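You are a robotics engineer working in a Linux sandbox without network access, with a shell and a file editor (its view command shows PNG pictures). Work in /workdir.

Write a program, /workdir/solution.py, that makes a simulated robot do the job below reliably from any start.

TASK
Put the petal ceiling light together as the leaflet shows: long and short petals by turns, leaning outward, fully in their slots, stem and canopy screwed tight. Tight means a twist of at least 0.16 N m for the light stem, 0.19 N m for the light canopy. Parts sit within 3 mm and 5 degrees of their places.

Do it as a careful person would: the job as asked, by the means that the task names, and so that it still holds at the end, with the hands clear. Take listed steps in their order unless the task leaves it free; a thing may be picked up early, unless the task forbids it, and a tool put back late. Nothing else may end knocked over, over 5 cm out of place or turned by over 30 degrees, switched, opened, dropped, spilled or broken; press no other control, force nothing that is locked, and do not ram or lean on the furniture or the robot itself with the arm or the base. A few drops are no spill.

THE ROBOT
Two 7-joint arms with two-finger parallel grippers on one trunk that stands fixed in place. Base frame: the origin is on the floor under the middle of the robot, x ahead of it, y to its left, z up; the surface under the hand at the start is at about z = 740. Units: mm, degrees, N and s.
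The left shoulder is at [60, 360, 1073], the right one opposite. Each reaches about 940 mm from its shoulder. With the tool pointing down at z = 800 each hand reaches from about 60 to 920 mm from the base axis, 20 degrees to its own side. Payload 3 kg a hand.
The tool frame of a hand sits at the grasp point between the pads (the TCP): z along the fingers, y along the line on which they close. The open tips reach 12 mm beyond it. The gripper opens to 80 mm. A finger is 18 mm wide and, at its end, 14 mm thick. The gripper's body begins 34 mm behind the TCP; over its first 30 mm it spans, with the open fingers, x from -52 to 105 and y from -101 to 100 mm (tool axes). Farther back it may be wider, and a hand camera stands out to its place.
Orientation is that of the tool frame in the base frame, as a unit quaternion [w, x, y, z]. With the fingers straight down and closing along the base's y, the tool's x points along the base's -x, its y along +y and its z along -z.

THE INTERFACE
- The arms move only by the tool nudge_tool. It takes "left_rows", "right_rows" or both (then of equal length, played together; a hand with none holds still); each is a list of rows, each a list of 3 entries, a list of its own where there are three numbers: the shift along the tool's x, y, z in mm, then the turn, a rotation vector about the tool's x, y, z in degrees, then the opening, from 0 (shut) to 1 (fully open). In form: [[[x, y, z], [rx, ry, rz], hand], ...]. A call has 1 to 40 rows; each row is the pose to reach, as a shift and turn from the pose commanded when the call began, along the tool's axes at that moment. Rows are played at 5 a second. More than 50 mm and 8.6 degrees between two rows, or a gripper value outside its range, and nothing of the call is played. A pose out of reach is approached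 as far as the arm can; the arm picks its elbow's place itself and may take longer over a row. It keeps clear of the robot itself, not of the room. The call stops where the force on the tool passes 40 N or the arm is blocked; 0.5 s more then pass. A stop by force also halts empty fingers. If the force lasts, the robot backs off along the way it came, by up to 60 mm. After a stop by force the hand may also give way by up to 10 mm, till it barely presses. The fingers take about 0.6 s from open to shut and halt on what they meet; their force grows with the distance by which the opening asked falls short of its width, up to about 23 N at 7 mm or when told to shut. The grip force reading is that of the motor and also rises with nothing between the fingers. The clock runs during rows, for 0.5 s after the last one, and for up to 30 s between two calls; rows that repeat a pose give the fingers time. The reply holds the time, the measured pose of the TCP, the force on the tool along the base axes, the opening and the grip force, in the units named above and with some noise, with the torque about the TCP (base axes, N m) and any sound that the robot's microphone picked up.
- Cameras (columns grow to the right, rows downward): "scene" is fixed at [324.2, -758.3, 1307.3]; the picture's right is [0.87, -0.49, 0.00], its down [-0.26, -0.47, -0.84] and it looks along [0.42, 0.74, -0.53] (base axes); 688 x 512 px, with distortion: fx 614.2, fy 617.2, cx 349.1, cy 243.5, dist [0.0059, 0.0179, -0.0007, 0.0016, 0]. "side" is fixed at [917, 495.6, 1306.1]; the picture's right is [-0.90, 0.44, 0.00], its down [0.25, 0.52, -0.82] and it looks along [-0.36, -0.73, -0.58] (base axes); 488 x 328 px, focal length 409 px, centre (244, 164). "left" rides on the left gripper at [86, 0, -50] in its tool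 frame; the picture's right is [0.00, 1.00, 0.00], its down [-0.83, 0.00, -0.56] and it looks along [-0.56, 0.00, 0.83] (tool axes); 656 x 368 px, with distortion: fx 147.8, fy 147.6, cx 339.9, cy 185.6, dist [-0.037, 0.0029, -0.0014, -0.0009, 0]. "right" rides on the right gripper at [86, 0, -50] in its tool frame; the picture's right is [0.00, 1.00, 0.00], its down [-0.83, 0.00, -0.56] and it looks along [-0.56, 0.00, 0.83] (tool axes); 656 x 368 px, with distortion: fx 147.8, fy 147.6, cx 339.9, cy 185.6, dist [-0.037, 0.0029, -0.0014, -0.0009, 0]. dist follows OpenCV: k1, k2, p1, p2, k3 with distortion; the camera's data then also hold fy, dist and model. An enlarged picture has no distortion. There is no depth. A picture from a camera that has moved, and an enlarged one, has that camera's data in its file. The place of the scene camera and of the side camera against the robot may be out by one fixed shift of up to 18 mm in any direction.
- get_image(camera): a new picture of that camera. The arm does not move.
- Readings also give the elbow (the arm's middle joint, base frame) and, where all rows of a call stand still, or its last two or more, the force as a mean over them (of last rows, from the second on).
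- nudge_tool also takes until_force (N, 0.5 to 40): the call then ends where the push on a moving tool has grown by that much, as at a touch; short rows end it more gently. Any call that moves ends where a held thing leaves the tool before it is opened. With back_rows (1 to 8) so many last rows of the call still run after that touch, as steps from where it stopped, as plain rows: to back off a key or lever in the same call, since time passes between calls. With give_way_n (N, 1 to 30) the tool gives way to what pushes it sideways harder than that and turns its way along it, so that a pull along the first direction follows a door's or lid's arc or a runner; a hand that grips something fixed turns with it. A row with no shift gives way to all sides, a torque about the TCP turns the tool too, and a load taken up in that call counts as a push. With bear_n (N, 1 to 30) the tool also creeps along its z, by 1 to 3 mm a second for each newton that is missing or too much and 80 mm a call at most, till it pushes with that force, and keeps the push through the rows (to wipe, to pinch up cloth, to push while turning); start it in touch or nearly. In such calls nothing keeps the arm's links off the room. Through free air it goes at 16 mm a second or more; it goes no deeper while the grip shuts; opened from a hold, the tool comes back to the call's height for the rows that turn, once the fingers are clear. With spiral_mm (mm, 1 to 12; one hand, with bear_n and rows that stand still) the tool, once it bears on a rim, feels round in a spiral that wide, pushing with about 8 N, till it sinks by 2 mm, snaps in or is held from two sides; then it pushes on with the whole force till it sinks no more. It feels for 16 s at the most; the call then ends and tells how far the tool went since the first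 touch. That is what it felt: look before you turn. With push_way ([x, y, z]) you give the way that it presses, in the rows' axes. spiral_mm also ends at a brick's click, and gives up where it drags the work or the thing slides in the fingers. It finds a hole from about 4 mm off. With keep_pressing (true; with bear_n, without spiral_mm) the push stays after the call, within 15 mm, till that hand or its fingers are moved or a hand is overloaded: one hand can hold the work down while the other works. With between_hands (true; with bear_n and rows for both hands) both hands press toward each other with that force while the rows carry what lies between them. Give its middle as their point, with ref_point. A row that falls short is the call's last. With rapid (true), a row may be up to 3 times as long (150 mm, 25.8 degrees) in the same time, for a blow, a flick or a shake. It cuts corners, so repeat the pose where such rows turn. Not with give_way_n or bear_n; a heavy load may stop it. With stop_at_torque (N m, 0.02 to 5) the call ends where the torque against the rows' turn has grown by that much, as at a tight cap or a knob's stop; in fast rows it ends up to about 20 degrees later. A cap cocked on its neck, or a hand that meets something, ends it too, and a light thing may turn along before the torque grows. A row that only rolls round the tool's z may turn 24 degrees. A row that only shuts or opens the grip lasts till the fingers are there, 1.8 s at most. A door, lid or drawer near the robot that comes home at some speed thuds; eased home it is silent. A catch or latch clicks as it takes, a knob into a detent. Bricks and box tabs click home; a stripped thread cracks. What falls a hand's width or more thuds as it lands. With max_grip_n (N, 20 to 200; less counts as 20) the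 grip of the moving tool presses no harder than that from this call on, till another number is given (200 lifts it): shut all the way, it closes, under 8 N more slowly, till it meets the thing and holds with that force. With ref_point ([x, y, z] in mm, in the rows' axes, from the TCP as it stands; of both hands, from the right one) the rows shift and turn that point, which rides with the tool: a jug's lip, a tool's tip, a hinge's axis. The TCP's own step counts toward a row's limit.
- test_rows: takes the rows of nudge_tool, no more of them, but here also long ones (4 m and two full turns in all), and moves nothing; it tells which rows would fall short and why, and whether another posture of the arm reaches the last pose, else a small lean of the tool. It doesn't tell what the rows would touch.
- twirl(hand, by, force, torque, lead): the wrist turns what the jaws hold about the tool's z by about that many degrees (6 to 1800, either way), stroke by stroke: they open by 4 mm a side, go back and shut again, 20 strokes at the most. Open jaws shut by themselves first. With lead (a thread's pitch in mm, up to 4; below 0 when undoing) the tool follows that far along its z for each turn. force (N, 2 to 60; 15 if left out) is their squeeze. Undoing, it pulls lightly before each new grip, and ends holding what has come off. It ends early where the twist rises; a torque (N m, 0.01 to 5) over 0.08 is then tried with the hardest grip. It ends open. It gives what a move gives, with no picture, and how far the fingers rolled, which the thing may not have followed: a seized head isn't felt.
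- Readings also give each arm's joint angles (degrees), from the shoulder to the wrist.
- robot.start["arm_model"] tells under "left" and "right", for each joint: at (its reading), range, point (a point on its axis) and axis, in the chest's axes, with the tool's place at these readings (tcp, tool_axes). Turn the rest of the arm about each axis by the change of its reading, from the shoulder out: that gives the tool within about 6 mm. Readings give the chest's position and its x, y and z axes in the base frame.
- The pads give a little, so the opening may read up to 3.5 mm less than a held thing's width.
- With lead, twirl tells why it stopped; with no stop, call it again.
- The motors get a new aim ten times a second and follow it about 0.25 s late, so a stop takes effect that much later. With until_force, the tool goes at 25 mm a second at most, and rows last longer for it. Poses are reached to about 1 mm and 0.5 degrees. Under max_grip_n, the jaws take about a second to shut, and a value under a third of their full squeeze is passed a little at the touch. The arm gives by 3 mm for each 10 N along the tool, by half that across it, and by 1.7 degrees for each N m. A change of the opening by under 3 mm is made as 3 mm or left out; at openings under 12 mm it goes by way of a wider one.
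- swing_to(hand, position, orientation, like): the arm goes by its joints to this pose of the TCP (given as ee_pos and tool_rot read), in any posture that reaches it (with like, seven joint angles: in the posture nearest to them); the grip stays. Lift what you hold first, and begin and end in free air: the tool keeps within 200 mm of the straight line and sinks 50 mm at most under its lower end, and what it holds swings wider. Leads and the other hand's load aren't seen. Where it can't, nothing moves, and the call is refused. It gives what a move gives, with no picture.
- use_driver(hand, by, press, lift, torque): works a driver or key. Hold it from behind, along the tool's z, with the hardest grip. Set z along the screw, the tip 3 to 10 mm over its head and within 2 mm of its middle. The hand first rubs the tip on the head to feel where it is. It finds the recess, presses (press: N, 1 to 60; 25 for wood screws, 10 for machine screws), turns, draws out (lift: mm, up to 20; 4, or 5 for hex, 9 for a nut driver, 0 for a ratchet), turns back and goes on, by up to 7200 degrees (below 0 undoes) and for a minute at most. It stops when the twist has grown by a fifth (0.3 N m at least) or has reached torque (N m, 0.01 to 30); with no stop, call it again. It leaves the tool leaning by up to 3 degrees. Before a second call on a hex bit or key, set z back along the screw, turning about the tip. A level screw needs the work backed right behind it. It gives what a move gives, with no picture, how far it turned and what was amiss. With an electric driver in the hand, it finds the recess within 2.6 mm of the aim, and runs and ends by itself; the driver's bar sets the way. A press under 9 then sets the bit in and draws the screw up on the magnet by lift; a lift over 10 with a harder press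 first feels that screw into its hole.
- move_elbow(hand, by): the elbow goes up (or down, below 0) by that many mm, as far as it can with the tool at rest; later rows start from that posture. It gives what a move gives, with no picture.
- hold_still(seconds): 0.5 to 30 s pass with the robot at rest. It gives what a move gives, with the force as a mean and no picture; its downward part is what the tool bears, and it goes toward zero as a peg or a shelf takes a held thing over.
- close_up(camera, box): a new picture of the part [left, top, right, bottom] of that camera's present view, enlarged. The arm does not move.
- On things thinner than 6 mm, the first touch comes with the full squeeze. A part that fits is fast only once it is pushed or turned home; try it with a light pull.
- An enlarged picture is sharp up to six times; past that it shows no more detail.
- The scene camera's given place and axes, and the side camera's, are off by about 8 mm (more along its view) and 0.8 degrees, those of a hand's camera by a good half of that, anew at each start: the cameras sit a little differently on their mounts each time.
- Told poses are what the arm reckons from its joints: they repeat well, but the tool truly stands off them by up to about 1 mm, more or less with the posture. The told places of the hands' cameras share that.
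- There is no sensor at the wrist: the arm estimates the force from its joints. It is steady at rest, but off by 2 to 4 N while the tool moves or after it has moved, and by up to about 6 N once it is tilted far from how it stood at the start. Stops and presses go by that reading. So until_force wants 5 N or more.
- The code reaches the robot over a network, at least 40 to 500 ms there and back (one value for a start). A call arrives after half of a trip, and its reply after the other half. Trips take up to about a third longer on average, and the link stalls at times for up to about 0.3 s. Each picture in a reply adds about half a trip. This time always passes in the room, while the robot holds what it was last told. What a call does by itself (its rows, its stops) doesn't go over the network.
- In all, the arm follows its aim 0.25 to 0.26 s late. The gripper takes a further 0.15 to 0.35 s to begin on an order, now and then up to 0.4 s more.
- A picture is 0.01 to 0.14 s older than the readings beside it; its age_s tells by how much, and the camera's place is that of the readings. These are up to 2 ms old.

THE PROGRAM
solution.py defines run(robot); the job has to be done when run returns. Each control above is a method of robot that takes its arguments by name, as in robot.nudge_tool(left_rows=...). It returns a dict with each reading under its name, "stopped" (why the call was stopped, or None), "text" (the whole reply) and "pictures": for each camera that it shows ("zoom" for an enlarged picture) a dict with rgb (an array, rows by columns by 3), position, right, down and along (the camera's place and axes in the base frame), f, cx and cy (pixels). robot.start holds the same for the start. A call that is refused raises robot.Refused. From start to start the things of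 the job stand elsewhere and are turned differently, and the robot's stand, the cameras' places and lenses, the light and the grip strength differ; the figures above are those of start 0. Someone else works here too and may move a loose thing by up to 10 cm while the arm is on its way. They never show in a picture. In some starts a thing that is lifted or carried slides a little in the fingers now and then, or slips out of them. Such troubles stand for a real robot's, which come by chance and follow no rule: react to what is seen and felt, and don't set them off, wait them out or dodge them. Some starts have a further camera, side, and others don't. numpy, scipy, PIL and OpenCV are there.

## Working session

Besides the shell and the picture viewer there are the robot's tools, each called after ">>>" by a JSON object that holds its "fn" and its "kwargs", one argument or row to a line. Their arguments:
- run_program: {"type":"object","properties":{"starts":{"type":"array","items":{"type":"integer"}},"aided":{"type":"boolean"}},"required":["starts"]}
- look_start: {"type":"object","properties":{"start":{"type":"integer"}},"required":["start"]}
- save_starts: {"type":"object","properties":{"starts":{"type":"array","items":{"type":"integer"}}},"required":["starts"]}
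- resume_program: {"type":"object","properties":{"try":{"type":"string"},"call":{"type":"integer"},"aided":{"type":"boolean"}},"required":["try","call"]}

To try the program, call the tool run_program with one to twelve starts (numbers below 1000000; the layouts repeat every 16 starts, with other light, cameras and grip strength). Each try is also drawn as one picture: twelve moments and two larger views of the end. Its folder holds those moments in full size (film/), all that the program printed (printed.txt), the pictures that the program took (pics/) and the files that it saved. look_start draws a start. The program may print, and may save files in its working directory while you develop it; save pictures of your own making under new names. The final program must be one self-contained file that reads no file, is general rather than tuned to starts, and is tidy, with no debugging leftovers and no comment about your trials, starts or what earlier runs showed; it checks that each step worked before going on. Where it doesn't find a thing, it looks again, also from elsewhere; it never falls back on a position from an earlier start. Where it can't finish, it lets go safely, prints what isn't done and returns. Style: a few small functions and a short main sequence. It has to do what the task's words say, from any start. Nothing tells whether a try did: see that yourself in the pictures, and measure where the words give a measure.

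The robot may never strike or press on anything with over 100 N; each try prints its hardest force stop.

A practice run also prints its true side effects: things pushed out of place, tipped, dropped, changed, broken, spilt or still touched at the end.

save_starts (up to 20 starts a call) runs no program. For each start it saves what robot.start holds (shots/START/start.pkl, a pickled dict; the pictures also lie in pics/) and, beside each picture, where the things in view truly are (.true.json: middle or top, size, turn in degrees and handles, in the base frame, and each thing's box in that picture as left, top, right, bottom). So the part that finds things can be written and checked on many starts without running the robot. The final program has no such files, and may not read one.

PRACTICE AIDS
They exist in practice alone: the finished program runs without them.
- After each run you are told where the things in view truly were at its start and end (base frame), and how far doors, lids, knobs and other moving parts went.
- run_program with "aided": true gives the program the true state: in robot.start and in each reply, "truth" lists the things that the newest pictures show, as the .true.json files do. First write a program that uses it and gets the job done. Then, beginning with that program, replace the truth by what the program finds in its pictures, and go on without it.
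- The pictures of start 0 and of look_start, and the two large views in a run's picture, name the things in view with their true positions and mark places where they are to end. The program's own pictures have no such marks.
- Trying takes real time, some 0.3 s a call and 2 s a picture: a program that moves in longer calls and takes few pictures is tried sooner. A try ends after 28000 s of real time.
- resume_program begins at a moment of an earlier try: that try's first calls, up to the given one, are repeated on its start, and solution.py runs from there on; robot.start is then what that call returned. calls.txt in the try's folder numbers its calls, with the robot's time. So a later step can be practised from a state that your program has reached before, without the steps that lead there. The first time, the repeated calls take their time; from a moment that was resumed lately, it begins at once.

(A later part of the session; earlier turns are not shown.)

```bash
cd /workdir && cat src/00_head.py src/05_shapes.py src/20_kinematics.py src/25_room.py
```

```text
"""Put the petal ceiling light together: ring, short petals, long petals, stem, canopy.

The parts are found by fitting their shapes to the outlines in the hand cameras' pictures.
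Poses are 4 x 4 matrices in the base frame; lengths are in mm and angles in degrees.
"""
import collections
import contextlib
import copy
import functools
import itertools

import cv2
import numpy as np
from scipy import ndimage
from scipy.spatial import cKDTree
from scipy.spatial.transform import Rotation

TABLE, TABLE_EDGE = 740.0, 295.0
HANDS = ("right", "left")
ARM_RADIUS = 72.0
APPROACH, HOVER = 60.0, 35.0
PITCH = 1.25
AWKWARD, HOPELESS = 8.0, 17.0
UP = np.array([0.0, 0.0, 1.0])


class Trouble(Exception):
    """A step did not work out."""


class Lost(Trouble):
    """The table is not as it was thought to be."""


# ---------------------------------------------------------------- geometry

def pose(place=(0, 0, 0), axes=None):
    out = np.eye(4)
    out[:3, 3] = place
    if axes is not None:
        out[:3, :3] = axes
    return out


def shift(x=0.0, y=0.0, z=0.0):
    return pose((x, y, z))


def shifts(places):
    out = np.tile(np.eye(4), (len(places), 1, 1))
    out[:, :3, 3] = places
    return out


def turn(x=0.0, y=0.0, z=0.0):
    """The pose that turns by a rotation vector."""
    return pose(axes=cv2.Rodrigues(np.radians([x, y, z], dtype=float))[0])


def twist(of):
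    """Shift and rotation vector of a pose."""
    return np.r_[of[:3, 3], Rotation.from_matrix(of[:3, :3]).as_rotvec(degrees=True)]


def untwist(six):
    return shift(*six[:3]) @ turn(*six[3:6])


def inverse(of):
    return np.linalg.inv(of)


def moved(by, points):
    return np.asarray(points) @ np.swapaxes(by[..., :3, :3], -1, -2) + (
        by[:3, 3] if by.ndim == 2 else by[..., None, :3, 3])


def length(vectors):
    return np.linalg.norm(vectors, axis=-1)


def unit(vectors):
    vectors = np.asarray(vectors, float)
    return vectors / (length(vectors)[..., None] + 1e-12)


def tool_pose(place, along, closing):
    """The tool at a place, fingers along one direction, closing as near as may be along another."""
    z = unit(along)
    x = unit(np.cross(closing, z))
    return pose(place, np.c_[x, np.cross(z, x), z])


def downward(yaw=0.0, pitch=0.0):
    """Fingers down; with yaw 0 the camera looks ahead, and pitch swings the fingers that way."""
    return turn(z=yaw) @ turn(y=180 - pitch)


def spins(step, up_to=360):
    return [turn(z=angle) for angle in range(0, up_to, step)]


def ramp(value, zero, one):
    return np.clip((value - zero) / (one - zero), 0, 1)


# ---------------------------------------------------------------- shapes of the things

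class Shape:
    """A body lofted through cross sections, with points along its edges and on its skin.

    `marks` are closed lines on upward faces (slots, holes, rims) that show in pictures too.
    """

    def __init__(self, name, colour, sections, marks=(), spacing=2.5):
        self.name, self.colour = name, colour
        self.sections = np.array(sections, float)
        rings, corners = self.sections.shape[:2]
        self.vertices = self.sections.reshape(-1, 3)
        self.middle = (self.vertices.min(0) + self.vertices.max(0)) / 2
        self.radius = length(self.vertices - self.middle).max()
        index = np.arange(rings * corners).reshape(rings, corners)
        beside = np.roll(index, -1, 1)
        quads = np.stack([index[:-1], beside[:-1], beside[1:], index[1:]], -1).reshape(-1, 4)
        self.faces = list(quads) + [index[0, ::-1], index[-1]]
        self.normals = np.array([unit(np.cross(corners, np.roll(corners, -1, 0)).sum(0))
                                 for corners in (self.vertices[face] for face in self.faces)])
        self.edges = self._edge_points(spacing)
        self.marks = self._mark_points(marks, spacing)
        skin = np.vstack([polygon_points(self.vertices[face], spacing) for face in self.faces])
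        self.skin = thinned(skin, spacing)
        self.probe = thinned(skin, 7)

    def _edge_points(self, spacing):
        """Rows of: point, direction, and the normals of the two faces that meet there."""
        normals = {}
        for face, normal in zip(self.faces, self.normals):
            for ends in zip(face, np.roll(face, -1)):
                normals.setdefault(tuple(sorted(ends)), []).append(normal)
        return np.array([[point, unit(self.vertices[b] - self.vertices[a]), *pair]
                         for (a, b), pair in normals.items()
                         for point in line_points(self.vertices[a], self.vertices[b], spacing)])

    @staticmethod
    def _mark_points(marks, spacing):
        return np.array([[point, unit(b - a)] for line in marks
                         for a, b in zip(line, np.roll(line, -1, 0))
                         for point in line_points(a, b, spacing)]).reshape(-1, 2, 3)


def line_points(a, b, spacing):
    count = max(1, round(length(b - a) / spacing))
    return a + np.outer((np.arange(count) + 0.5) / count, b - a)


def polygon_points(corners, spacing):
    """Points all over a convex polygon."""
    middle = corners.mean(0)
    steps = int(length(corners - middle).max() / spacing) + 1
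    rings = [middle + (corners - middle) * (k + 1) / steps for k in range(steps)]
    return np.vstack([corners] + [line_points(a, b, spacing) for ring in rings[::-1]
                                  for a, b in zip(ring, np.roll(ring, -1, 0))])


def thinned(points, cell):
    _, first = np.unique(np.floor(points / cell).astype(int), axis=0, return_index=True)
    return points[first]


def circle(radius, height, corners=36):
    angle = np.arange(corners) * 2 * np.pi / corners
    return np.c_[radius * np.cos(angle), radius * np.sin(angle), np.full(corners, height)]


def oblong(thick, wide, height=0.0):
    return np.array([[u * thick / 2, v * wide / 2, height]
                     for u, v in ((1, -1), (1, 1), (-1, 1), (-1, -1))])


def block_shape(name, colour, size, spacing=4.0):
    return Shape(name, colour, [oblong(*size[:2]), oblong(*size)], spacing=spacing)


def round_shape(name, colour, outline, marks=()):
    return Shape(name, colour, [circle(r, z) for r, z in outline], marks)


def creased(thick, wide, height=0.0, crease=0.0):
    """An oblong whose middle stands out along x."""
    return np.array([[u * thick / 2 + crease * (0.5 - abs(v)), v * wide / 2, height]
                     for u in (1, -1) for v in (-u, 0, u)])


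def petal_shape(name, colour, blade):
    """Origin at the root of the tab, z up along the tab, x the way the blade leans.

    `blade` lists x, z and width where its facets meet.
    """
    slope = np.degrees(np.arctan2(*np.diff(np.array(blade)[:, :2], axis=0).T))
    slope = np.r_[slope[0], (slope[:-1] + slope[1:]) / 2, slope[-1]]
    sections = [creased(1.7, 11, -TAB_LENGTH), creased(3.2, TAB_WIDTH, 1.5 - TAB_LENGTH), creased(3.2, TAB_WIDTH)]
    sections += [moved(shift(x, 0, z) @ turn(y=lean), creased(1.3, width, 0, 1.55))
                 for (x, z, width), lean in zip(blade, slope)]
    shape = Shape(name, colour, sections)
    shape.spine = np.array([(0, -TAB_LENGTH, TAB_WIDTH)] + blade)
    return shape


TAB_WIDTH, TAB_LENGTH = 12.9, 20.0
HUB_TOP, POST_TOP, RING_HEIGHT, STEM_HEIGHT, STUD, CANOPY_HEIGHT = 26.0, 64.0, 30.0, 138.0, 8.0, 36.0
SLOTS = [turn(z=36 * k) @ shift(40, 0, HUB_TOP) for k in range(10)]

SHORT = petal_shape("short petal", "copper", [
    (0.6, 0.4, 13.8), (5.66, 4.46, 19.87), (20.1, 15.3, 26.17), (34.41, 30.4, 34.26), (44.46, 49.8, 39.13),
    (48.05, 67.65, 34.24), (48.87, 83.43, 6.4)])
LONG = petal_shape("long petal", "brass", [
    (1.0, 0.8, 13.8), (7.89, 7.9, 19.78), (28.07, 23.06, 31.96), (47.94, 44.01, 41.9), (61.93, 71.09, 47.94),
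    (66.87, 96.03, 41.97), (67.85, 118.04, 7.95)])
PETALS = (SHORT, LONG)
HUB = round_shape("hub", "brass", [(52, 8), (52, HUB_TOP)],
                  [moved(slot, oblong(3.5, 13.6)) for slot in SLOTS] + [circle(52, HUB_TOP)])
POST = round_shape("post", "brass", [(4, HUB_TOP), (4, POST_TOP)])
RING = round_shape("ring", "white", [(24, 0), (24, RING_HEIGHT)],
                   [circle(4.5, RING_HEIGHT, 16), circle(24, RING_HEIGHT)])
STEM = round_shape("stem", "brass", [(11, 0), (11, 18), (9.4, 20), (9.4, 98), (11, 100), (11, 130),
                                     (3.7, 130.1), (3.7, STEM_HEIGHT)])
CANOPY = round_shape("canopy", "canopy", [(16, 0), (16, 13), (21, 13.1), (26.3, 17), (28, 21), (28, CANOPY_HEIGHT)],
                     [circle(26, CANOPY_HEIGHT), circle(4, CANOPY_HEIGHT, 16)])
LAMP = round_shape("lamp", None, [(52, 0), (110, 100), (110, 150), (28, 222)])
RACK = block_shape("rack", "wood", (300, 91, 22))
BOARD = block_shape("board", "wood", (240, 64, 8))
LEAFLET = Shape("leaflet", "white", [oblong(4, 410) + (2, 0, 0), oblong(4, 410, 257) + (156.5, 0, 0)], spacing=6)
FOOT = Shape("leaflet's foot", "white", [oblong(160, 410, z) + (82, 0, 0) for z in (0, 4)], spacing=6)

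# The parts in the leaflet's order, how far each goes into its seat, and where the round ones sit.
PARTS = {RING: 1, SHORT: 5, LONG: 5, STEM: 1, CANOPY: 1}
ROUND, SCREWED = (RING, STEM, CANOPY), (STEM, CANOPY)
ENTRY = {RING: POST_TOP - HUB_TOP, SHORT: 16.0, LONG: 16.0, STEM: 9.0, CANOPY: 9.0}
SEAT_HEIGHT = {RING: HUB_TOP, STEM: HUB_TOP + RING_HEIGHT, CANOPY: HUB_TOP + RING_HEIGHT + STEM_HEIGHT - STUD}

# Parts of a hand in its tool frame, as ranges of x, y and z; a finger's y counts from its pad.
FINGER = [((-9, 9), (0, 15), (4, 12)), ((-9.5, 9.5), (0, 18), (-4, 4)), ((-10, 10), (0, 21), (-13, -4)),
          ((-10.5, 10.5), (0, 26), (-34, -13))]
PALM = [((-20, 20), (-102, 102), (-60, -34)), ((-28, 28), (-102, 102), (-160, -60)),
        ((-52, -20), (-16, 16), (-80, -40)), ((20, 106), (-13, 13), (-90, -43)), ((-48, 48), (-48, 48), (-290, -98))]
# Balls inside those parts: x, y, z and radius.
FINGER_BALLS = [(0, 7.5, 4.5, 8.5), (0, 9, -3, 9.5), (0, 11, -13, 10.5), (0, 15, -24, 11.5)]
PALM_BALLS = [(0, 82, -54, 24), (0, 50, -54, 24), (0, 17, -54, 24), (93, 0, -56, 18), (65, 0, -56, 18),
              (37, 0, -56, 18), (-39, 0, -53, 18), (0, 74, -88, 33), (0, 74, -131, 33), (93, 0, -77, 18),
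              (0, 0, -146, 52)]


def box_shape(ranges):
    (left, right), (near, far), heights = ranges
    middle = ((left + right) / 2, (near + far) / 2, 0)
    return Shape("hand", None, [oblong(right - left, far - near, z) + middle for z in heights], spacing=5)


ARM_BASE = Shape("arm's base", None, [circle(r, z, 16) for r, z in (
    (112, TABLE), (86, 900), (86, 1000), (102, 1030), (102, 1140))], spacing=14)
PALM_SHAPES = list(map(box_shape, PALM))
FINGER_SHAPE = Shape("finger", None, [oblong(18, far - near, z) + (0, (near + far) / 2, 0) for z, near, far in (
    (-34, 12, 27), (-22.1, 12, 27), (-22, 17, 27), (-5.7, 8.5, 17), (-5.6, 0, 17), (12, 0, 14.5))], spacing=4)


def hand_solids(tool, gap):
    fingers = [(FINGER_SHAPE, tool @ turn(z=side) @ shift(y=gap / 2)) for side in (0, 180)]
    return fingers + [(shape, tool) for shape in PALM_SHAPES]


# ---------------------------------------------------------------- what the arms can reach

class Kinematics:
    """Forward and inverse kinematics of one arm, for many poses at once."""

    REST = np.array([10.0, 15.0, 5.0, 110.0, 0.0, 55.0])
    MARGIN = np.array([[10, 10, 10, 45, 10, 8, 6], [10, 10, 10, 8, 10, 8, 6]])

    def __init__(self, model, chest):
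        self.at = np.array(model["at"])
        self.points = moved(chest, model["point"])
        self.axes = unit(model["axis"]) @ chest[:3, :3].T
        self.lines = np.dstack([np.c_[self.points, np.ones(7)], np.c_[self.axes, np.zeros(7)]])
        self.screws = np.array([[np.r_[np.c_[np.cross(np.eye(3), axis), np.cross(point, axis)], np.zeros((1, 4))]]
                                for point, axis in zip(self.points, self.axes)])
        self.tool = chest @ pose(model["tcp"], Rotation.from_matrix(np.transpose(model["tool_axes"])).as_matrix())
        self.low, self.high = np.transpose(model["range"]) + self.MARGIN * [[1], [-1]]

    def forward(self, joints):
        """The tool's poses, and the points and axes of the joints."""
        angles = np.radians(joints - self.at).T[..., None, None]
        steps = np.eye(4) + np.sin(angles) * self.screws + (1 - np.cos(angles)) * (self.screws @ self.screws)
        totals = np.stack(list(itertools.accumulate(steps, np.matmul)), 1)
        lines = totals[..., :3, :] @ self.lines
        return totals[:, -1] @ self.tool, lines[..., 0], lines[..., 1]

    def solve(self, goals):
        """Joint angles near the rest posture for tool poses, and which poses are within reach."""
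        goals = np.reshape(goals, (-1, 4, 4))
        joints = np.tile(np.r_[self.REST, 0], (len(goals), 1))
        for pull in np.r_[np.full(14, 0.3), np.zeros(5)]:
            tools, points, axes = self.forward(joints)
            error = np.c_[goals[:, :3, 3] - tools[:, :3, 3], 200 * (goals[:, :3, 2] - tools[:, :3, 2])]
            rates = np.radians(np.dstack([np.cross(axes, tools[:, None, :3, 3] - points),
                                          200 * np.cross(axes, tools[:, None, :3, 2])]))[:, :6]
            gram = rates @ np.swapaxes(rates, 1, 2) + 0.03 * np.eye(6)
            wanted = rates @ error[..., None] + 0.03 * pull * (self.REST - joints[:, :6])[..., None]
            step = np.linalg.solve(gram, wanted)[..., 0]
            step *= 25 / np.maximum(25, abs(step).max(1, keepdims=True))
            joints[:, :6] = np.clip(joints[:, :6] + step, self.low[:6], self.high[:6])
        across = np.einsum("nij,ni->nj", tools[:, :3, :2], goals[:, :3, 0])
        roll = np.degrees(np.arctan2(across[:, 1], across[:, 0])) * np.sign(self.axes[6] @ self.tool[:3, 2])
        joints[:, 6] = (roll - self.low[6]) % 360 + self.low[6]
        return joints, (length(error) < 2) & (joints[:, 6] < self.high[6])


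# ---------------------------------------------------------------- room for the hands

@functools.lru_cache(50)
def hand_boxes(gap):
    """Low and high corners of the hand's parts; the wider ones get a margin."""
    boxes = np.array(FINGER + PALM, float) + np.outer([0, 0, 0, 0, 3, 4, 4, 4, 4], (-1, 1))[:, None]
    boxes[:len(FINGER), 1] += gap / 2
    return boxes[..., 0], boxes[..., 1]


def hand_room(tool, gap, points, most=25):
    """How far a hand is from the nearest of the points, up to a limit."""
    low, high = hand_boxes(gap)
    x, y, z = tool[:3, :3].T @ points.T - (tool[:3, 3] @ tool[:3, :3])[:, None]
    y = abs(y)
    near = (z < 12 + most) & (y < 106 + most) & (abs(x - 27) < 83 + most)
    near &= (z < most - 31) | ((abs(x) < 11 + most) & (y < gap / 2 + 26 + most))
    local = np.array([x[near], y[near], z[near]])
    return np.maximum(low[..., None] - local, local - high[..., None]).max(1).min(initial=most)


def hand_height(tools, gap):
    """How far the lowest point of a hand is above the table, for one pose or many."""
    up = tools[..., 2, :3].copy()
    up[..., 1] = -abs(up[..., 1])
    lowest = np.minimum(*(corners * up[..., None, :] for corners in hand_boxes(0))).sum(-1)
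    lowest[..., :len(FINGER)] += (up[..., 1] * gap / 2)[..., None]
    return tools[..., 2, 3] + lowest.min(-1) - TABLE


def arm_balls(kinematics, joints):
    """Middles of balls that fill the wrist and the forearm, which bulges to one side, for many postures."""
    tools, points, axes = kinematics.forward(joints)
    elbow, wrist, last = points[:, 3:4], points[:, 4:5], moved(tools, [(0, 0, -207)])
    forearm = wrist + np.linspace(0, 1, 6)[:, None] * (elbow - wrist)
    return np.concatenate([last, forearm, forearm[:, :2] + 56 * axes[:, 5:6]], 1)


def arm_skin(kinematics, joints, tool, gap):
    """Points on a hand and its forearm."""
    ball = ARM_RADIUS * Rotation.random(60, random_state=0).as_matrix()[:, 0]
    links = arm_balls(kinematics, joints[None])[0][:, None] + ball
    return np.vstack([skin_of(hand_solids(tool, gap)), links.reshape(-1, 3)])


def skin_of(solids):
    return np.vstack([np.zeros((0, 3))] + [moved(where, shape.skin) for shape, where in solids])


class Obstacles:
    """The table and points above it that an arm has to keep clear of."""

    def __init__(self, points):
        self.points, self.tree = points, cKDTree(points, balanced_tree=False)

    def near(self, place, radius):
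        return self.points[length(self.points - place) < radius]

    def room_at(self, points, most=25):
        """How far the points are from the nearest obstacle."""
        distances = self.tree.query(points, distance_upper_bound=most)[0]
        return np.minimum(distances, points[..., 2] - TABLE).min(-1, initial=most)

    def depths_about(self, place, top):
        """A function that tells how deep points near a place lie, seen from above, in what is below a height."""
        def cells(points):
            return tuple(np.moveaxis((points - place + 280)[..., :2].astype(int), -1, 0))

        low, free = self.near(place, 275), np.ones((560, 560), bool)
        free[cells(low[low[:, 2] < top])] = False
        depth = ndimage.distance_transform_edt(ndimage.distance_transform_edt(free) < 6) - 5
        return lambda points: np.maximum(depth[cells(points)], 0)

    def roughly_free(self, tools, gaps):
        """Which of many poses leave the inside of the hand empty: a quick first check."""
        left = (hand_height(tools, gaps) > 0.8).nonzero()[0]
        for (x, y, z, radius), side in itertools.product(FINGER_BALLS + PALM_BALLS, (1, -1)):
            across = side * (y + (z > -34) * gaps[left] / 2)
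            middles = (tools[left] @ (x, 0, z, 1) + tools[left, :, 1] * across[:, None])[:, :3]
            left = left[np.isinf(self.tree.query(middles, distance_upper_bound=radius)[0])]
        return left

    def room_for(self, kinematics, joints, tools, gap):
        """How far a hand and its arm are from the nearest obstacle, for many poses."""
        places = tools[:, :3, 3]
        points = self.near(places[0], 320 + length(places - places[0]).max()) if len(tools) else None
        hand = np.minimum([hand_room(tool, gap, points) for tool in tools], hand_height(tools, gap))
        return np.minimum(hand, self.room_at(arm_balls(kinematics, joints), ARM_RADIUS + 25) - ARM_RADIUS)
```

```bash
cd /workdir && cat src/30_arm.py
```

```text
# ---------------------------------------------------------------- the arms

class Arm:
    """One arm with its camera. `grip` is the pose of the held thing in the tool frame."""

    def __init__(self, cell, name):
        start = cell.readings
        self.cell, self.name, self.side = cell, name, 1 if name == "left" else -1
        chest = pose(start["chest position"], np.transpose(start["chest axes"]))
        self.kinematics = Kinematics(start["arm_model"][name], chest)
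        self.camera, self.lens = Camera(name), start["pictures"][name]
        self.mount = inverse(self.tool) @ told_pose(self.lens)
        self.opening, self.held, self.grip, self.shunned = 80.0, None, None, []

    @property
    def tool(self):
        w, x, y, z = self.cell.readings[self.name + "_tool_rot"]
        return pose(self.cell.readings[self.name + "_ee_pos"], Rotation.from_quat([x, y, z, w]).as_matrix())

    @property
    def joints(self):
        return np.array(self.cell.readings[self.name + "_joint angles"])

    @property
    def gap(self):
        return self.cell.readings[self.name + "_finger_gap"]

    @property
    def is_shut(self):
        return self.opening == 0

    @property
    def other(self):
        return next(arm for arm in self.cell.arms if arm is not self)

    def hold(self, where):
        """Note that the held thing is at this pose now."""
        self.held.pose, self.grip = where, inverse(self.tool) @ where

    def take(self, thing):
        self.held = thing
        self.hold(thing.pose)

    def play(self, steps, **options):
        """Play rows of shifts and turns; gives why they were stopped, if they were."""
        rows = [[list(map(float, step[:3])), list(map(float, step[3:])), self.opening / 80] for step in steps]
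        stopped = self.cell.call("nudge_tool", **{self.name + "_rows": rows}, **options)["stopped"]
        if stopped and self.held and "left the tool" in stopped:
            self.lose()
        return stopped

    def lose(self):
        thing, self.held = self.held, None
        raise Lost(f"the {thing.shape.name} is not in the {self.name} hand")

    def set_opening(self, opening):
        self.opening = min(float(opening), 80.0)
        self.play(np.zeros((2, 6)))

    def follow(self, tools):
        """Go through poses that are a row apart; tells whether the arm could."""
        for part in (tools[first:first + 20] for first in range(0, len(tools), 20)):
            stopped = self.play([twist(inverse(self.tool) @ tool) for tool in part])
            if stopped:
                raise Lost(f"the {self.name} arm was stopped: {stopped}")
            if self.off(part[-1]) > 10:
                return False
        return True

    def off(self, goal):
        """How far the tool is from a pose; a degree counts as three millimetres."""
        way = twist(inverse(self.tool) @ goal)
        return max(length(way[:3]), 3 * length(way[3:]))

    def fall_short(self, goal):
        self.shunned.append(goal)
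        raise Trouble(f"the {self.name} arm falls short")

    def move(self, goal, step=15.0, within=1.5):
        """Go straight to a pose nearby."""
        for _ in range(3):
            way = twist(inverse(self.tool) @ goal)
            if length(way[3:]) > 25:
                raise Trouble(f"the {self.name} hand would have to turn too far in a tight spot")
            if max(length(way[:3]), length(way[3:])) < within:
                return
            self.follow([self.tool @ untwist(part) for part in parts_of(way, step)])
        if self.off(goal) > 5:
            self.fall_short(goal)

    def touch(self, goal, force=6.0, step=1.5):
        """Go slowly towards a pose till something is met twice in one place; gives the way that is left."""
        for _ in range(4):
            before = self.tool
            stopped = self.play(parts_of(twist(inverse(before) @ goal), step), until_force=force)
            if not stopped or length(self.tool[:3, 3] - before[:3, 3]) < 1:
                break
        return length(self.tool[:3, 3] - goal[:3, 3])

    def back_off(self, distance):
        self.move(self.tool @ shift(z=-distance))

    def raised(self, tool, height):
        """A pose brought up to a height, and a little nearer to the shoulder."""
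        rise = height - tool[2, 3]
        inwards = unit((self.kinematics.points[0] - tool[:3, 3]) * (1, 1, 0))
        return shift(*rise * (UP + 0.3 * inwards * (length(tool[:2, 3]) > 550))) @ tool

    def way_through(self, stops):
        """Postures and poses, a row apart, that lead through the stops by even joint motion."""
        corners, reached = self.kinematics.solve([self.tool] + stops)
        if not reached[1:].all():
            return [], []
        corners[0, 6] -= 360 * round((corners[0, 6] - self.joints[6]) / 360)
        joints = np.vstack([np.linspace(a, b, 400) for a, b in zip(corners, corners[1:])])
        tools = self.kinematics.forward(joints)[0]
        off = twist(inverse(tools[0]) @ self.tool)
        tools[:400] = tools[:400] @ [untwist(off * part) for part in np.linspace(1, 0, 400)]
        changes = np.diff(tools, axis=0)
        turns = np.degrees(np.linalg.norm(changes[:, :3, :3], axis=(1, 2)) / 2 ** 0.5)
        rows = np.cumsum(np.maximum(length(changes[:, :3, 3]) / 22, turns / 5.5))
        chosen = np.searchsorted(rows, np.linspace(0, rows[-1], int(rows[-1]) + 2))
        return joints[chosen], np.concatenate([tools[chosen[:-1]], [stops[-1]]])

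    def room(self, obstacles, tools, joints=None, gap=None):
        """How far the arm and what it holds are from the nearest obstacle, for many poses."""
        joints, reached = self.kinematics.solve(tools) if joints is None else (joints, True)
        room = obstacles.room_for(self.kinematics, joints, tools, self.gap if gap is None else gap)
        if self.held:
            room = np.minimum(room, obstacles.room_at(moved(tools @ self.grip, self.held.shape.probe)))
        return np.where(reached, room, -np.inf)

    def way_out(self, obstacles, tool):
        """The pose with the most room that can be reached from a tight spot by a straight shift."""
        ways = np.array([UP] + [moved(spin @ turn(y=lean), UP) for lean in (30, 60, 85) for spin in spins(30)])
        spans = np.array([0, 8, 16, 28, 42, 60, 80, 105, 130])
        tools = np.array([[shift(*span * way) @ tool for span in spans] for way in ways])
        rooms = np.array([self.room(obstacles, line) for line in tools]).clip(-20)
        worst = np.minimum(np.minimum.accumulate(rooms, axis=1), min(rooms[0, 0], 8))
        worth = rooms + 20 * worst + np.outer(0.04 * ways[:, 2] - 0.02, spans)
        return tools.reshape(-1, 4, 4)[worth.argmax()]

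    def route(self, goal):
        """A clear way to a pose: over the things, and first out of tight spots, if need be."""
        obstacles, first, last = self.cell.obstacles(self, but=self.held), [self.tool], [goal]
        for widening, wanted in ((0.15, 16), (0.1, 16), (0.03, 10), (0, 4)):
            for height in (0, 860, 930, 1000, 1070, 1140):
                over = [self.raised(end, height) for end in (first[-1], last[0]) if end[2, 3] < height]
                joints, tools = self.way_through(first[1:] + over + last)
                if len(tools):
                    room = self.room(obstacles, tools, joints)
                    near = np.min([room[k] + widening * length(tools[:, :3, 3] - tools[k, :3, 3]) for k in (0, -1)], 0)
                    if (room >= np.minimum(near, wanted) - 1.5).all() and room[-1] > 2:
                        return tools[1:]
            first, last = first + [self.way_out(obstacles, first[-1])], [self.way_out(obstacles, last[0])] + last
        self.shunned.append(goal)
        self.move(first[1], step=8)
        raise Lost(f"the {self.name} arm has no clear way")

    def unwind(self):
        """Go up into free air and take the usual posture there."""
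        self.follow(self.route(shift(520, 400 * self.side, 1170) @ downward()))
        if self.tool[2, 3] > 1080:
            readings, like = self.cell.readings, self.kinematics.solve(self.tool)[0][0].tolist()
            with contextlib.suppress(Trouble):
                self.cell.call("swing_to", hand=self.name, position=readings[self.name + "_ee_pos"],
                               orientation=readings[self.name + "_tool_rot"], like=like)

    def travel(self, goal):
        """Go to a pose by a clear way. A shoulder that has turned over would soon be at a joint's end."""
        if abs(self.joints[[0, 2]]).max() > 110 or not self.follow(self.route(goal)):
            self.unwind()
            if not self.follow(self.route(goal)):
                self.fall_short(goal)
        self.move(goal, within=3)

    def park(self):
        rest = shift(310, 570 * self.side, 1090) @ downward()
        if length(self.tool[:3, 3] - rest[:3, 3]) > 10:
            self.travel(rest)

    def picture(self, box):
        reply = self.cell.call("close_up", camera=self.name, box=[int(edge) for edge in box])
        own = hand_solids(self.tool, self.gap)[:3]
        return View(self.camera, reply["pictures"]["zoom"]).among(own + hand_solids(self.other.tool, self.other.gap))

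    def picture_of(self, thing, margin=12.0):
        """An enlarged picture of a thing with a margin of so many mm."""
        points = moved(thing.pose, thing.shape.probe)[:, None] + margin * np.r_[np.eye(3), -np.eye(3)]
        seen = moved(inverse(self.tool @ self.mount @ self.camera.offset), points.reshape(-1, 3))
        slopes = np.clip(seen[:, :2] / np.maximum(seen[:, 2:], 10), -1.3, 1.3)
        pixels = slopes * (1 + self.lens["dist"][0] * (slopes ** 2).sum(1, keepdims=True)) * self.lens["f"]
        pixels += (self.lens["cx"], self.lens["cy"])
        size = np.array(self.lens["rgb"].shape[1::-1])
        middle, half = (pixels.min(0) + pixels.max(0)) / 2, np.maximum(np.ptp(pixels, axis=0) / 2, 35)
        return self.picture([*np.clip(middle - half, 0, size - 40), *np.clip(middle + half, 40, size)])

    def strain(self, tools):
        """How awkward poses are for this arm, endless where out of reach, and the postures for them.

        Poses like those that have given trouble count as awkward too.
        """
        joints, reached = self.kinematics.solve(tools)
        spare = np.minimum(joints - self.kinematics.low, self.kinematics.high - joints)
        strain = ramp(spare, 25, 0).sum(1) + (length(joints[:, :6] - Kinematics.REST) / 130) ** 2
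        for tool in self.shunned:
            alike = (tools[..., :3, :3] * tool[:3, :3]).sum((-1, -2))
            strain += 5 * ramp(length(tools[..., :3, 3] - tool[:3, 3]), 110, 40) * ramp(alike, 2.2, 2.8)
        return np.where(reached, strain, np.inf), joints


def parts_of(way, step):
    """A shift and turn in growing parts, no more than a step apart."""
    count = int(max(length(way[:3]) / step, length(way[3:]) / 5)) + 1
    return np.outer(np.linspace(0, 1, min(count, 40) + 1)[1:], way)


# ---------------------------------------------------------------- what is on the table

class Thing:
    """A thing with its pose; `seat` is its place on the hub once it has been seen to sit there."""

    def __init__(self, shape, where):
        self.shape, self.pose, self.seat = shape, where, None
        self.tried, self.attempts = [], collections.Counter()

    def misgivings(self, places):
        """The cost of touching it again at places where that has been tried before."""
        return 3.0 * (length(places[:, None] - np.reshape(self.tried, (-1, 3))) < 15).sum(1)

    def solids(self):
        return [(shape, self.pose) for shape in [self.shape] + {HUB: [POST], LEAFLET: [FOOT]}.get(self.shape, [])]


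class Cell:
    """The robot, its latest readings and what is known of the table."""

    def __init__(self, robot):
        self.robot, self.readings = robot, dict(robot.start)
        self.things, self.clutter, self.surveys = [], np.zeros((0, 3)), 0
        self.arms = [Arm(self, name) for name in HANDS]

    def call(self, control, **arguments):
        try:
            reply = getattr(self.robot, control)(**arguments)
        except self.robot.Refused as refusal:
            raise Trouble(f"{control} was refused: {refusal}") from refusal
        self.readings.update(reply)
        for arm in self.arms:
            if arm.held:
                arm.held.pose = arm.tool @ arm.grip
        return reply

    def of(self, shape):
        return [thing for thing in self.things if thing.shape is shape]

    def mounted(self, shape=None):
        return [thing for thing in self.things if thing.seat is not None and shape in (None, thing.shape)]

    @property
    def hub(self):
        if not self.of(HUB):
            raise Trouble("the hub is not to be seen")
        return self.of(HUB)[0]

    def put(self, thing, where):
        """Note a thing's new pose; what sits on the hub goes along with it."""
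        change = where @ inverse(thing.pose)
        for each in [thing] + (self.mounted() if thing.shape is HUB else []):
            each.pose = change @ each.pose

    def solids(self, but=None):
        return [solid for thing in self.things for solid in thing.solids() if thing is not but or solid[0] is POST]

    def obstacles(self, arm=None, but=None):
        """The arms' bases, all that is on the table, and the other arm if an arm is named."""
        bases = [(ARM_BASE, shift(*each.kinematics.points[0, :2])) for each in self.arms]
        points = [skin_of(self.solids(but) + bases), self.clutter]
        if arm:
            points.append(arm_skin(arm.other.kinematics, arm.other.joints, arm.other.tool, arm.other.gap))
        return Obstacles(np.vstack(points))

    def refit(self, thing, views, changes=(np.eye(4),), leeway=FREE, enough=SURE):
        """A thing's pose and its support in views, starting from changes of its known pose."""
        views = [view.among(self.solids(but=thing)) for view in views]
        return best_fit(thing.shape, [thing.pose @ change for change in changes], views, leeway, enough)
```

```bash
cd /workdir && cat src/35_looking.py src/40_grasps.py
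```

```text
# ---------------------------------------------------------------- looking

STANDING = [shift(z=height) for height in (0, 8, 22)]
# Shape, how many there are, the height up to which it is searched for, and how it may stand.
SOUGHT = [(HUB, 1, 40, spins(6, 36)), (RACK, 2, 35, spins(6, 180)), (BOARD, 1, 20, spins(6, 180)),
          (LEAFLET, 2, 25, [shift(-15)]), (RING, 1, 70, STANDING), (STEM, 1, 160, STANDING),
          (CANOPY, 1, 70, STANDING), (SHORT, 5, 135, None), (LONG, 5, 170, None)]


def survey(cell):
    """Pictures of the whole table from both hands, each time from somewhat other places."""
    views, offset = [], np.array([(0, 0, 0), (-25, 60, 10), (-10, -60, -15)][cell.surveys % 3])
    cell.surveys += 1
    for arm, lanes in zip(cell.arms, ((-480, -300, -120), (380, 210, 40))):
        arm.other.park()
        stations, own = [(330, 1100, -20, 170), (500, 1100, -15, 170), (650, 1075, 0, 145)], []
        for y in lanes:
            for x, z, pitch, row in stations:
                arm.travel(shift(*offset + (x, y, z)) @ downward(0, pitch) @ shift(*-arm.mount[:3, 3]))
                own.append(arm.picture([170, row - 97, 510, row + 97]))
            stations.reverse()
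        arm.camera.learn_table_colour(own)
        views += own
    return views


def over_hub(cell, arm, height, yaw):
    """A pose within reach that looks down on the hub, turned by about a yaw from the line of the arm."""
    x, y = cell.hub.pose[:2, 3] - arm.kinematics.points[0, :2]
    changes = np.array(list(itertools.product(range(-90, 91, 30), range(-60, 61, 15), (0, -15, 15))))
    middle = shift(*cell.hub.pose[:2, 3], TABLE + height) @ turn(z=np.degrees(np.arctan2(y, x)))
    tools = np.array([middle @ shift(out) @ downward(arm.side * yaw + by, pitch) for out, by, pitch in changes])
    strain, joints = arm.strain(tools)
    tight = arm.room(cell.obstacles(arm), tools, joints) < 10
    return tools[np.argmin(strain / 2 + length(changes / (40, 30, 15)) + 100 * tight)]


def learn_camera(cell, arm, survey_views):
    """Find how the camera sits on its mount, by turning the hand over the hub."""
    hub, views, yaws = cell.hub, [], [90, 0, -90, -180]
    arm.other.park()
    for height in (250, 145):
        for yaw in yaws:
            arm.travel(over_hub(cell, arm, height, yaw))
            views.append(arm.picture_of(hub, 18))
        yaws.reverse()
    views += best_views([view for view in survey_views if view.camera is arm.camera], HUB, hub.pose, 4)
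    where = calibrate(arm.camera, hub.pose, views, (12, 12, 9, 7, 5, 4, 3, 2))
    where, _ = best_fit(HUB, [where @ change for change in look_alikes(HUB)], views[3:6], UPRIGHT)
    where = calibrate(arm.camera, where, views, (2, 1, 0.6, 0.6))
    if fit(HUB, where, views[:8], (1,), UPRIGHT)[1] < 0.6:
        arm.camera.offset = np.eye(4)
        raise Lost("the hub is not where it was seen")
    cell.put(hub, where)
    arm.camera.learnt = True


def find_hub(cell, views):
    """Search each camera's views apart, as the cameras may not agree yet."""
    _, _, height, stances = SOUGHT[0]
    for arm in cell.arms:
        own = [view for view in views if view.camera is arm.camera]
        for where in search(HUB, own, 1, height, stances):
            yield fit(HUB, where, best_views(own, HUB, where, 6), (2,), UPRIGHT)[1], where


def still_there(cell, thing, views):
    views = best_views(views, thing.shape, thing.pose, 6)
    where, support = cell.refit(thing, views, leeway=FREE if thing.shape in PARTS else UPRIGHT)
    if thing.seat is None and thing.shape is not HUB:
        thing.pose = right_way_up(thing.shape, where)
    if thing.shape in PETALS:
        return support > 0.45 and fill(thing.shape, where, views) > 1
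    return support > 0.45 or thing.seat is not None


def take_stock(cell):
    """Look over the whole table and bring all that is known of it up to date."""
    views = survey(cell)
    if not all(arm.camera.learnt for arm in cell.arms):
        cell.things = [Thing(HUB, where) for _, where in sorted(find_hub(cell, views), key=lambda pair: pair[0])[-1:]]
        for arm in reversed(cell.arms):
            learn_camera(cell, arm, views)
    identify(cell, views)


def identify(cell, views):
    """Forget what is no longer where it was, and search for what is missing."""
    cell.things = [thing for thing in cell.things if still_there(cell, thing, views)]
    if not cell.of(HUB):
        cell.things = [thing for thing in cell.things if thing.seat is None]
    for shape, count, height, stances in SOUGHT:
        for seat in free_seats(cell, shape)[:2 * count] if shape in PARTS and cell.of(HUB) else []:
            thing = Thing(shape, cell.hub.pose @ seat)
            known = any(apart(shape, thing.pose, other.pose) < 8 for other in cell.of(shape))
            if len(cell.of(shape)) < count and not known and still_there(cell, thing, views):
                cell.things += [thing] * (seat_under(cell, thing, 12) is not None)
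        for ways in [stances] + [None] * (shape in ROUND):
            if len(cell.of(shape)) < count:
                alike = [solid for solid in cell.solids() if look_the_same(solid[0], shape)]
                open_views = [view.among(cell.solids()).without(alike) for view in views]
                found = search(shape, open_views, count - len(cell.of(shape)), height, ways)
                cell.things += [Thing(shape, right_way_up(shape, where)) for where in found]
    cell.clutter = find_clutter(views, cell.solids())


def look_the_same(one, other):
    colours = {one.colour, other.colour}
    return len(colours) == 1 or colours in ({"canopy", "brass"}, {"canopy", "white"})


def views_of(cell, arm, thing, count=2, margin=15):
    """Pictures of a thing from well different sides."""
    middle, sights, views = moved(thing.pose, thing.shape.middle), [], []
    back = shift(z=-90 - 0.8 * thing.shape.radius)
    tools = np.array([shift(*middle + (0, 0, rise)) @ downward(yaw, pitch) @ back
                      for yaw in range(0, 360, 15) for pitch in (-20, 0, 15, 30) for rise in (0, 60)])
    strain, joints = arm.strain(tools)
    room = cell.obstacles(arm).room_for(arm.kinematics, joints, tools, arm.gap)
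    eyes = (tools @ arm.mount)[:, :3, 3]
    lines = middle + np.linspace(0.15, 0.8, 12)[:, None] * (eyes - middle)[:, None]
    blocked = ramp(cell.obstacles(arm, but=thing).room_at(lines), 20, 5)
    cost = np.where(room > 15, strain + 2 * blocked + length(eyes - middle) / 100, np.inf)
    for _ in range(count):
        alike = sum(5 * ramp(unit(eyes - middle) @ sight, 0.7, 1) for sight in sights)
        best = np.argmin(cost + alike + length(joints - arm.joints) / 150)
        if np.isinf(cost[best]):
            raise Trouble(f"the {thing.shape.name} cannot be looked at")
        arm.travel(tools[best])
        sights.append(unit(eyes[best] - middle))
        views.append(arm.picture_of(thing, margin))
    return views


def right_way_up(shape, where):
    """The ring is alike at both ends, and the stem cannot stand on its stud."""
    if where[:3, 2] @ (-0.3, 0, 1) < {RING: 0, STEM: -0.6}.get(shape, -np.inf):
        return where @ shift(z=RING_HEIGHT if shape is RING else STEM_HEIGHT - STUD) @ turn(x=180)
    return where


def locate(cell, thing, views):
    """Bring a thing's pose up to date."""
    where, support = cell.refit(thing, views, look_alikes(thing.shape))
    if support < 0.45:
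        raise Lost(f"the {thing.shape.name} is not where it was")
    thing.pose = right_way_up(thing.shape, where)


def confirm(cell, arm, thing, views):
    """Take a last look at a thing before touching it."""
    last, before = arm.picture_of(thing), thing.pose
    where, support = cell.refit(thing, [last], leeway=ONE_EYED, enough=0.5)
    in_sight = last.among(cell.solids(but=thing)).shows(moved(before, thing.shape.probe)).mean() > 0.3
    if in_sight and (support < 0.3 or shifted(thing.shape, before, where) > 6):
        raise Lost(f"the {thing.shape.name} has been moved")
    where, support = cell.refit(thing, views + [last], enough=0.6)
    if support < 0.4 or shifted(thing.shape, before, where) > 6:
        raise Lost(f"the {thing.shape.name} lies otherwise than was thought")
    thing.pose = where


def locate_hub(cell, arm, views=()):
    """Bring the hub's pose up to date. Once its slots are filled, the petals tell how it is turned."""
    hub, petals = cell.hub, cell.mounted(SHORT) + cell.mounted(LONG)
    views, leeway = [arm.picture_of(hub, 8), *views], LEVEL
    if len(petals) == len(SLOTS):
        wide = [arm.picture_of(hub, 70).among([solid for solid in cell.solids() if solid[0] in SCREWED])]
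        changes = [hub.pose @ turn(z=angle) @ inverse(hub.pose) for angle in np.arange(-24, 12, 0.5)]
        change = max(changes, key=lambda change: sum(fill(each.shape, change @ each.pose, wide) for each in petals))
        cell.put(hub, change @ hub.pose)
        leeway = LEVEL[:5] + (0.001,)
    where, support = cell.refit(hub, views, leeway=leeway)
    if support < 0.4:
        raise Lost("the hub is not where it was")
    cell.put(hub, where)


SLIDES = [(0, 0, 0, 0, 9, 0), (0, 0, 0, 12, 0, 0), (0, 0, 7, 0, 0, 0), (0, 0, 0, 0, 0, 15), (0, 0, 0, 0, 20, 0),
          (0, 0, 0, 26, 0, 0), (0, 0, 0, 0, 32, 0), (0, 0, 0, 0, 45, 0)]


def look_at_held(cell, arm, views=None):
    """Find how the thing sits in the hand, also when it has slid or turned there; tells whether it was seen."""
    if arm.gap < 0.6:
        arm.lose()
    thing, leeway = arm.held, FREE if views else ONE_EYED
    where, support = cell.refit(thing, views or [arm.picture_of(thing, 10)], leeway=leeway)
    if support < 0.62:
        slides = [untwist(sign * np.array(slide)) for slide in SLIDES for sign in (1, -1)]
        changes = [inverse(arm.grip) @ slide @ arm.grip for slide in slides]
        slid = cell.refit(thing, views or [arm.picture_of(thing, 45)], changes, leeway, 0.7)
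        if slid[1] > max(0.55, support + 0.15):
            where, support = slid
    if support > 0.42:
        arm.hold(where)
    return support > 0.42


# ---------------------------------------------------------------- grasps and seats

Grasp = collections.namedtuple("Grasp", "tool width opening cost final")
Grasp.__doc__ = "A tool pose in a part's frame; `final` grasps are those with which the part can be mounted."


def grasps_about(shape, frame, width, cost, depths, leans=((0, 0),), extras=(12,), angles=range(0, 360, 15),
                 final=False):
    """Grasps that close along the y of a frame, coming from the given angles round it.

    A lean is a roll and a yaw by which the fingers stand askew to the faces that they meet.
    """
    for angle, flip, depth in itertools.product(angles, (0, 180), depths):
        square = frame @ turn(y=angle) @ turn(z=flip)
        if hand_room(square @ shift(z=-depth), width + 3, shape.skin, 1) > 0:
            for (roll, yaw), extra in itertools.product(leans, extras):
                lowest = depth + abs(roll) * width / 115
                if lowest < 10.6:
                    odd = ramp(lowest, 5, 10) + abs(roll) / 25 + abs(yaw) / 12 + abs(extra - extras[0]) / 15
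                    tool = square @ turn(x=roll) @ turn(z=yaw) @ shift(z=-depth)
                    yield Grasp(tool, width, width + extra, cost + odd + final * abs(angle) / 60, final)


def on_spine(shape, along):
    """The middle and the width of a petal, so many facets from the root of its tab."""
    x, z, width = (np.interp(along, range(len(row)), row) for row in shape.spine.T)
    return np.array([x, 0, z]), width


def petal_grasps(shape):
    spine = [on_spine(shape, along)[0] for along in range(len(shape.spine))]
    widest, tab = shape.spine[:, 2].argmax(), shift(z=-11.5)
    askew = list(itertools.product((0, -10, 10, -20, 20), (0, -12, 12, -24, 24)))
    rolled = [(roll, 0) for roll in range(-30, 31, 15)]
    yield from grasps_about(shape, tab, TAB_WIDTH, 0.6 * (shape is LONG), (2, 5, 7.5, 9.5), askew, (12, 8, 5))
    for along in (0, -0.33, -0.67, -1, -1.5, -2, -2.5, 0.4):
        place, width = on_spine(shape, widest + along)
        width = min(width + 1.5, shape.spine[widest, 2])
        yield from grasps_about(shape, shift(*place), width, 0.3 + 0.6 * abs(along), (2, 5, 8), askew[:15],
                                (12, 7, 4), range(60, 331, 15))
    yield from grasps_about(shape, tab @ turn(z=90), 3, 0.3, (2, 5), rolled, (17,))
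    for a, b in zip(spine[2:-1], spine[3:]):
        yield from grasps_about(shape, tool_pose((a + b) / 2, a - b, np.cross(a - b, (0, 1, 0))), 2, 0.3, (0, 6),
                                rolled, (18,), (60, 75, 90, 105, 120, 240, 255, 270, 285, 300))
    a, b = spine[-2:]
    tip = tool_pose(b + unit(a - b) * (length(a - b) - 8), a - b, np.cross(a - b, (0, 1, 0)))
    yield from grasps_about(shape, tip, 2, 0, (3,), extras=(20,), angles=range(-45, 46, 15), final=True)


def round_grasps(shape):
    """Grasps across a round part. From far off its axis, it cannot be stood up without the other hand."""
    width = 2 * shape.vertices[:, 0].max()
    top, *lower = {RING: (22, 15, 8), STEM: (118, 60, 12), CANOPY: (28,)}[shape]
    for height in (top, *lower):
        frame, cost = shift(z=height) @ turn(y=180), 1 + (shape is STEM and height != top)
        yield from grasps_about(shape, frame, width, cost, (1, 6, 8), extras=(14, 8), angles=range(-45, 46, 15))
        yield from grasps_about(shape, frame, width, 6 - cost, (1, 6), extras=(14, 8), angles=range(60, 301, 15))
    yield from grasps_about(shape, shift(z=top) @ turn(y=180), width, 0, (1,), extras=(14, 8),
                            angles=(0,) if shape in SCREWED else range(-30, 31, 10), final=True)


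@functools.cache
def grasps_of(shape):
    return sorted(petal_grasps(shape) if shape in PETALS else round_grasps(shape), key=lambda grasp: grasp.cost)


def free_seats(cell, shape):
    """The poses on the hub that a part may take next; short and long petals go by turns."""
    if shape not in PETALS:
        return [spin @ shift(z=SEAT_HEIGHT[shape]) for spin in spins(15)]
    seats = [slot @ shift(z=TAB_LENGTH - ENTRY[shape]) for slot in SLOTS]
    taken = {k: thing.shape for k, seat in enumerate(seats)
             for thing in cell.mounted() if np.allclose(thing.seat, seat)}
    return [seat for k, seat in enumerate(seats)
            if k not in taken and all(((k - j) % 2 == 0) == (other is shape) for j, other in taken.items())]


def seat_costs(cell, arm, thing, holds):
    """How hard it is to bring a part to each free seat, for each tool pose in the part's frame.

    The camera should look steeply at a petal's slot, and the petal should not hang over loose parts.
    """
    seats = cell.hub.pose @ np.array(free_seats(cell, thing.shape))
    tools = (seats @ np.array(holds)[:, None]).reshape(-1, 4, 4)
    strain, joints = arm.strain(tools)
    strain = np.maximum(strain, arm.strain(shift(z=ENTRY[thing.shape] + HOVER) @ tools)[0])
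    gap = 22 if thing.shape in PETALS else 2 * thing.shape.vertices[:, 0].max() + 12
    obstacles, reached = cell.obstacles(but=thing), np.isfinite(strain)
    if reached.any():
        room = np.minimum(*(obstacles.room_for(arm.kinematics, joints[reached], shift(z=up) @ tools[reached], gap)
                            for up in (0, ENTRY[thing.shape] + HOVER)))
        strain[reached] += np.where(room > 2, ramp(room, 10, 2), np.inf)
    sights = unit((tools @ arm.mount)[:, :3, 3].reshape(len(holds), -1, 3) - (seats @ (0, 0, -TAB_LENGTH, 1))[:, :3])
    costs = strain.reshape(len(holds), len(seats))
    if thing.shape in PETALS:
        costs += 3 * ramp(sights[..., 2], 0.82, 0.55)
        blade = thing.shape.probe[thing.shape.probe[:, 2] > 25]
        costs += np.where(obstacles.room_at(moved(seats, blade)) > 3, 0, np.inf)
        for other in cell.of(thing.shape):
            if other.seat is None and other is not thing:
                costs += 2 * ramp(length((seats @ (50, 0, 0, 1) - other.pose @ (30, 0, 35, 1))[:, :2]), 150, 60)
    return costs


def final_grasps(cell, arm, thing):
    """The grasps with which an arm could mount a part, with the cost of that added."""
    grasps = [grasp for grasp in grasps_of(thing.shape) if grasp.final]
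    costs = seat_costs(cell, arm, thing, [grasp.tool for grasp in grasps]).min(1)
    return [grasp._replace(cost=grasp.cost + cost) for grasp, cost in zip(grasps, costs) if np.isfinite(cost)]


def beside(shape, hold, gap, grasps):
    """Those of the grasps that a hand can come in for while the other holds the part and then draws back."""
    fingers = [(finger, where @ shift(z=-back)) for finger, where in hand_solids(hold, gap + 14) for back in (0, 40)]
    points = np.vstack([moved(where, part.probe) for part, where in fingers] + [shape.skin])
    points = points[length(points - shape.middle) < 300]
    return (grasp for grasp in grasps if hold[:3, 2] @ grasp.tool[:3, 2] < 0.6 and
            all(hand_room(grasp.tool @ shift(z=-back), grasp.opening, points, 5) > 4.5 for back in (0, 25, 50, 100)))


class Grasper:
    """Chooses how an arm can take a thing."""

    def __init__(self, cell, arm, thing):
        self.arm, self.thing, self.obstacles = arm, thing, cell.obstacles(but=thing)
        self.onward = final_grasps(cell, arm.other, thing)
        self.grasps = [grasp for grasp in grasps_of(thing.shape) if not grasp.final] + final_grasps(cell, arm, thing)
        if thing.shape not in PETALS:
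            self.grasps = [grasp._replace(tool=spin @ grasp.tool) for spin in spins(10) for grasp in self.grasps]
        self.tools, _, self.openings, costs, final = map(np.array, zip(*self.grasps))
        self.costs = costs + 4 * ~final
        self.blocks_other_hand = functools.cache(self.blocks_other_hand)

    def blocks_other_hand(self, k):
        grasp, shape = self.grasps[k], self.thing.shape
        if grasp.final or shape not in PETALS or not self.onward:
            return False
        return not any(beside(shape, grasp.tool, grasp.width, self.onward))

    def best(self, where, limit=np.inf):
        """The cheapest grasp on the thing at a pose, with its cost; None if there is none under the limit."""
        arm, obstacles, best = self.arm, self.obstacles, (limit, None)
        sinking, places = self.tools[:, :3, 2] @ where[2, :3], moved(where, self.tools[:, :3, 3])
        costs = self.costs + 5 * (1 + sinking) + self.thing.misgivings(places)
        order = ((sinking < -0.35) & (costs < limit)).nonzero()[0]
        points = np.vstack([obstacles.near(where[:3, 3], 380), moved(where, self.thing.shape.skin)])
        for batch in np.split(order[np.argsort(costs[order])], 300 * np.arange(1, 12) ** 2):
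            batch = batch[costs[batch] < best[0]]
            for back in (0, APPROACH / 2):
                batch = batch[obstacles.roughly_free(where @ self.tools[batch] @ shift(z=-back), self.openings[batch])]
            for part in np.split(batch, range(200, len(batch), 200)):
                tools = where @ self.tools[part[costs[part] < best[0]]]
                for cost, k, tool in sorted(zip(costs[part[:len(tools)]] + self.strain(tools), part, tools)):
                    if cost < best[0]:
                        cost += self.added_cost(k, tool, points, best[0] - cost)
                        best = min(best, (cost, self.grasps[k]), key=lambda option: option[0])
        return best

    def strain(self, tools):
        if len(tools) == 0:
            return np.zeros(0)
        strain, joints = self.arm.strain(tools)
        strain[self.obstacles.room_at(arm_balls(self.arm.kinematics, joints), ARM_RADIUS + 5) < ARM_RADIUS] = np.inf
        return np.maximum(strain, self.arm.strain(tools @ shift(z=-APPROACH))[0])

    def added_cost(self, k, tool, points, limit):
        """What it costs that a grasp is a tight fit, or leaves no room for the other hand."""
        room = 25
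        for back, spare in ((0, 0), (APPROACH / 4, 0), (APPROACH / 2, 0), (APPROACH, 3)):
            room = min(room, hand_room(tool @ shift(z=-back), self.openings[k], points, 8) - spare)
            if room <= 1 or 2 * ramp(room, 5, 1) >= limit:
                return np.inf
        return 2 * ramp(room, 5, 1) + 3 * self.blocks_other_hand(k)


def best_grasp(cell, arm, thing):
    return Grasper(cell, arm, thing).best(thing.pose)
```

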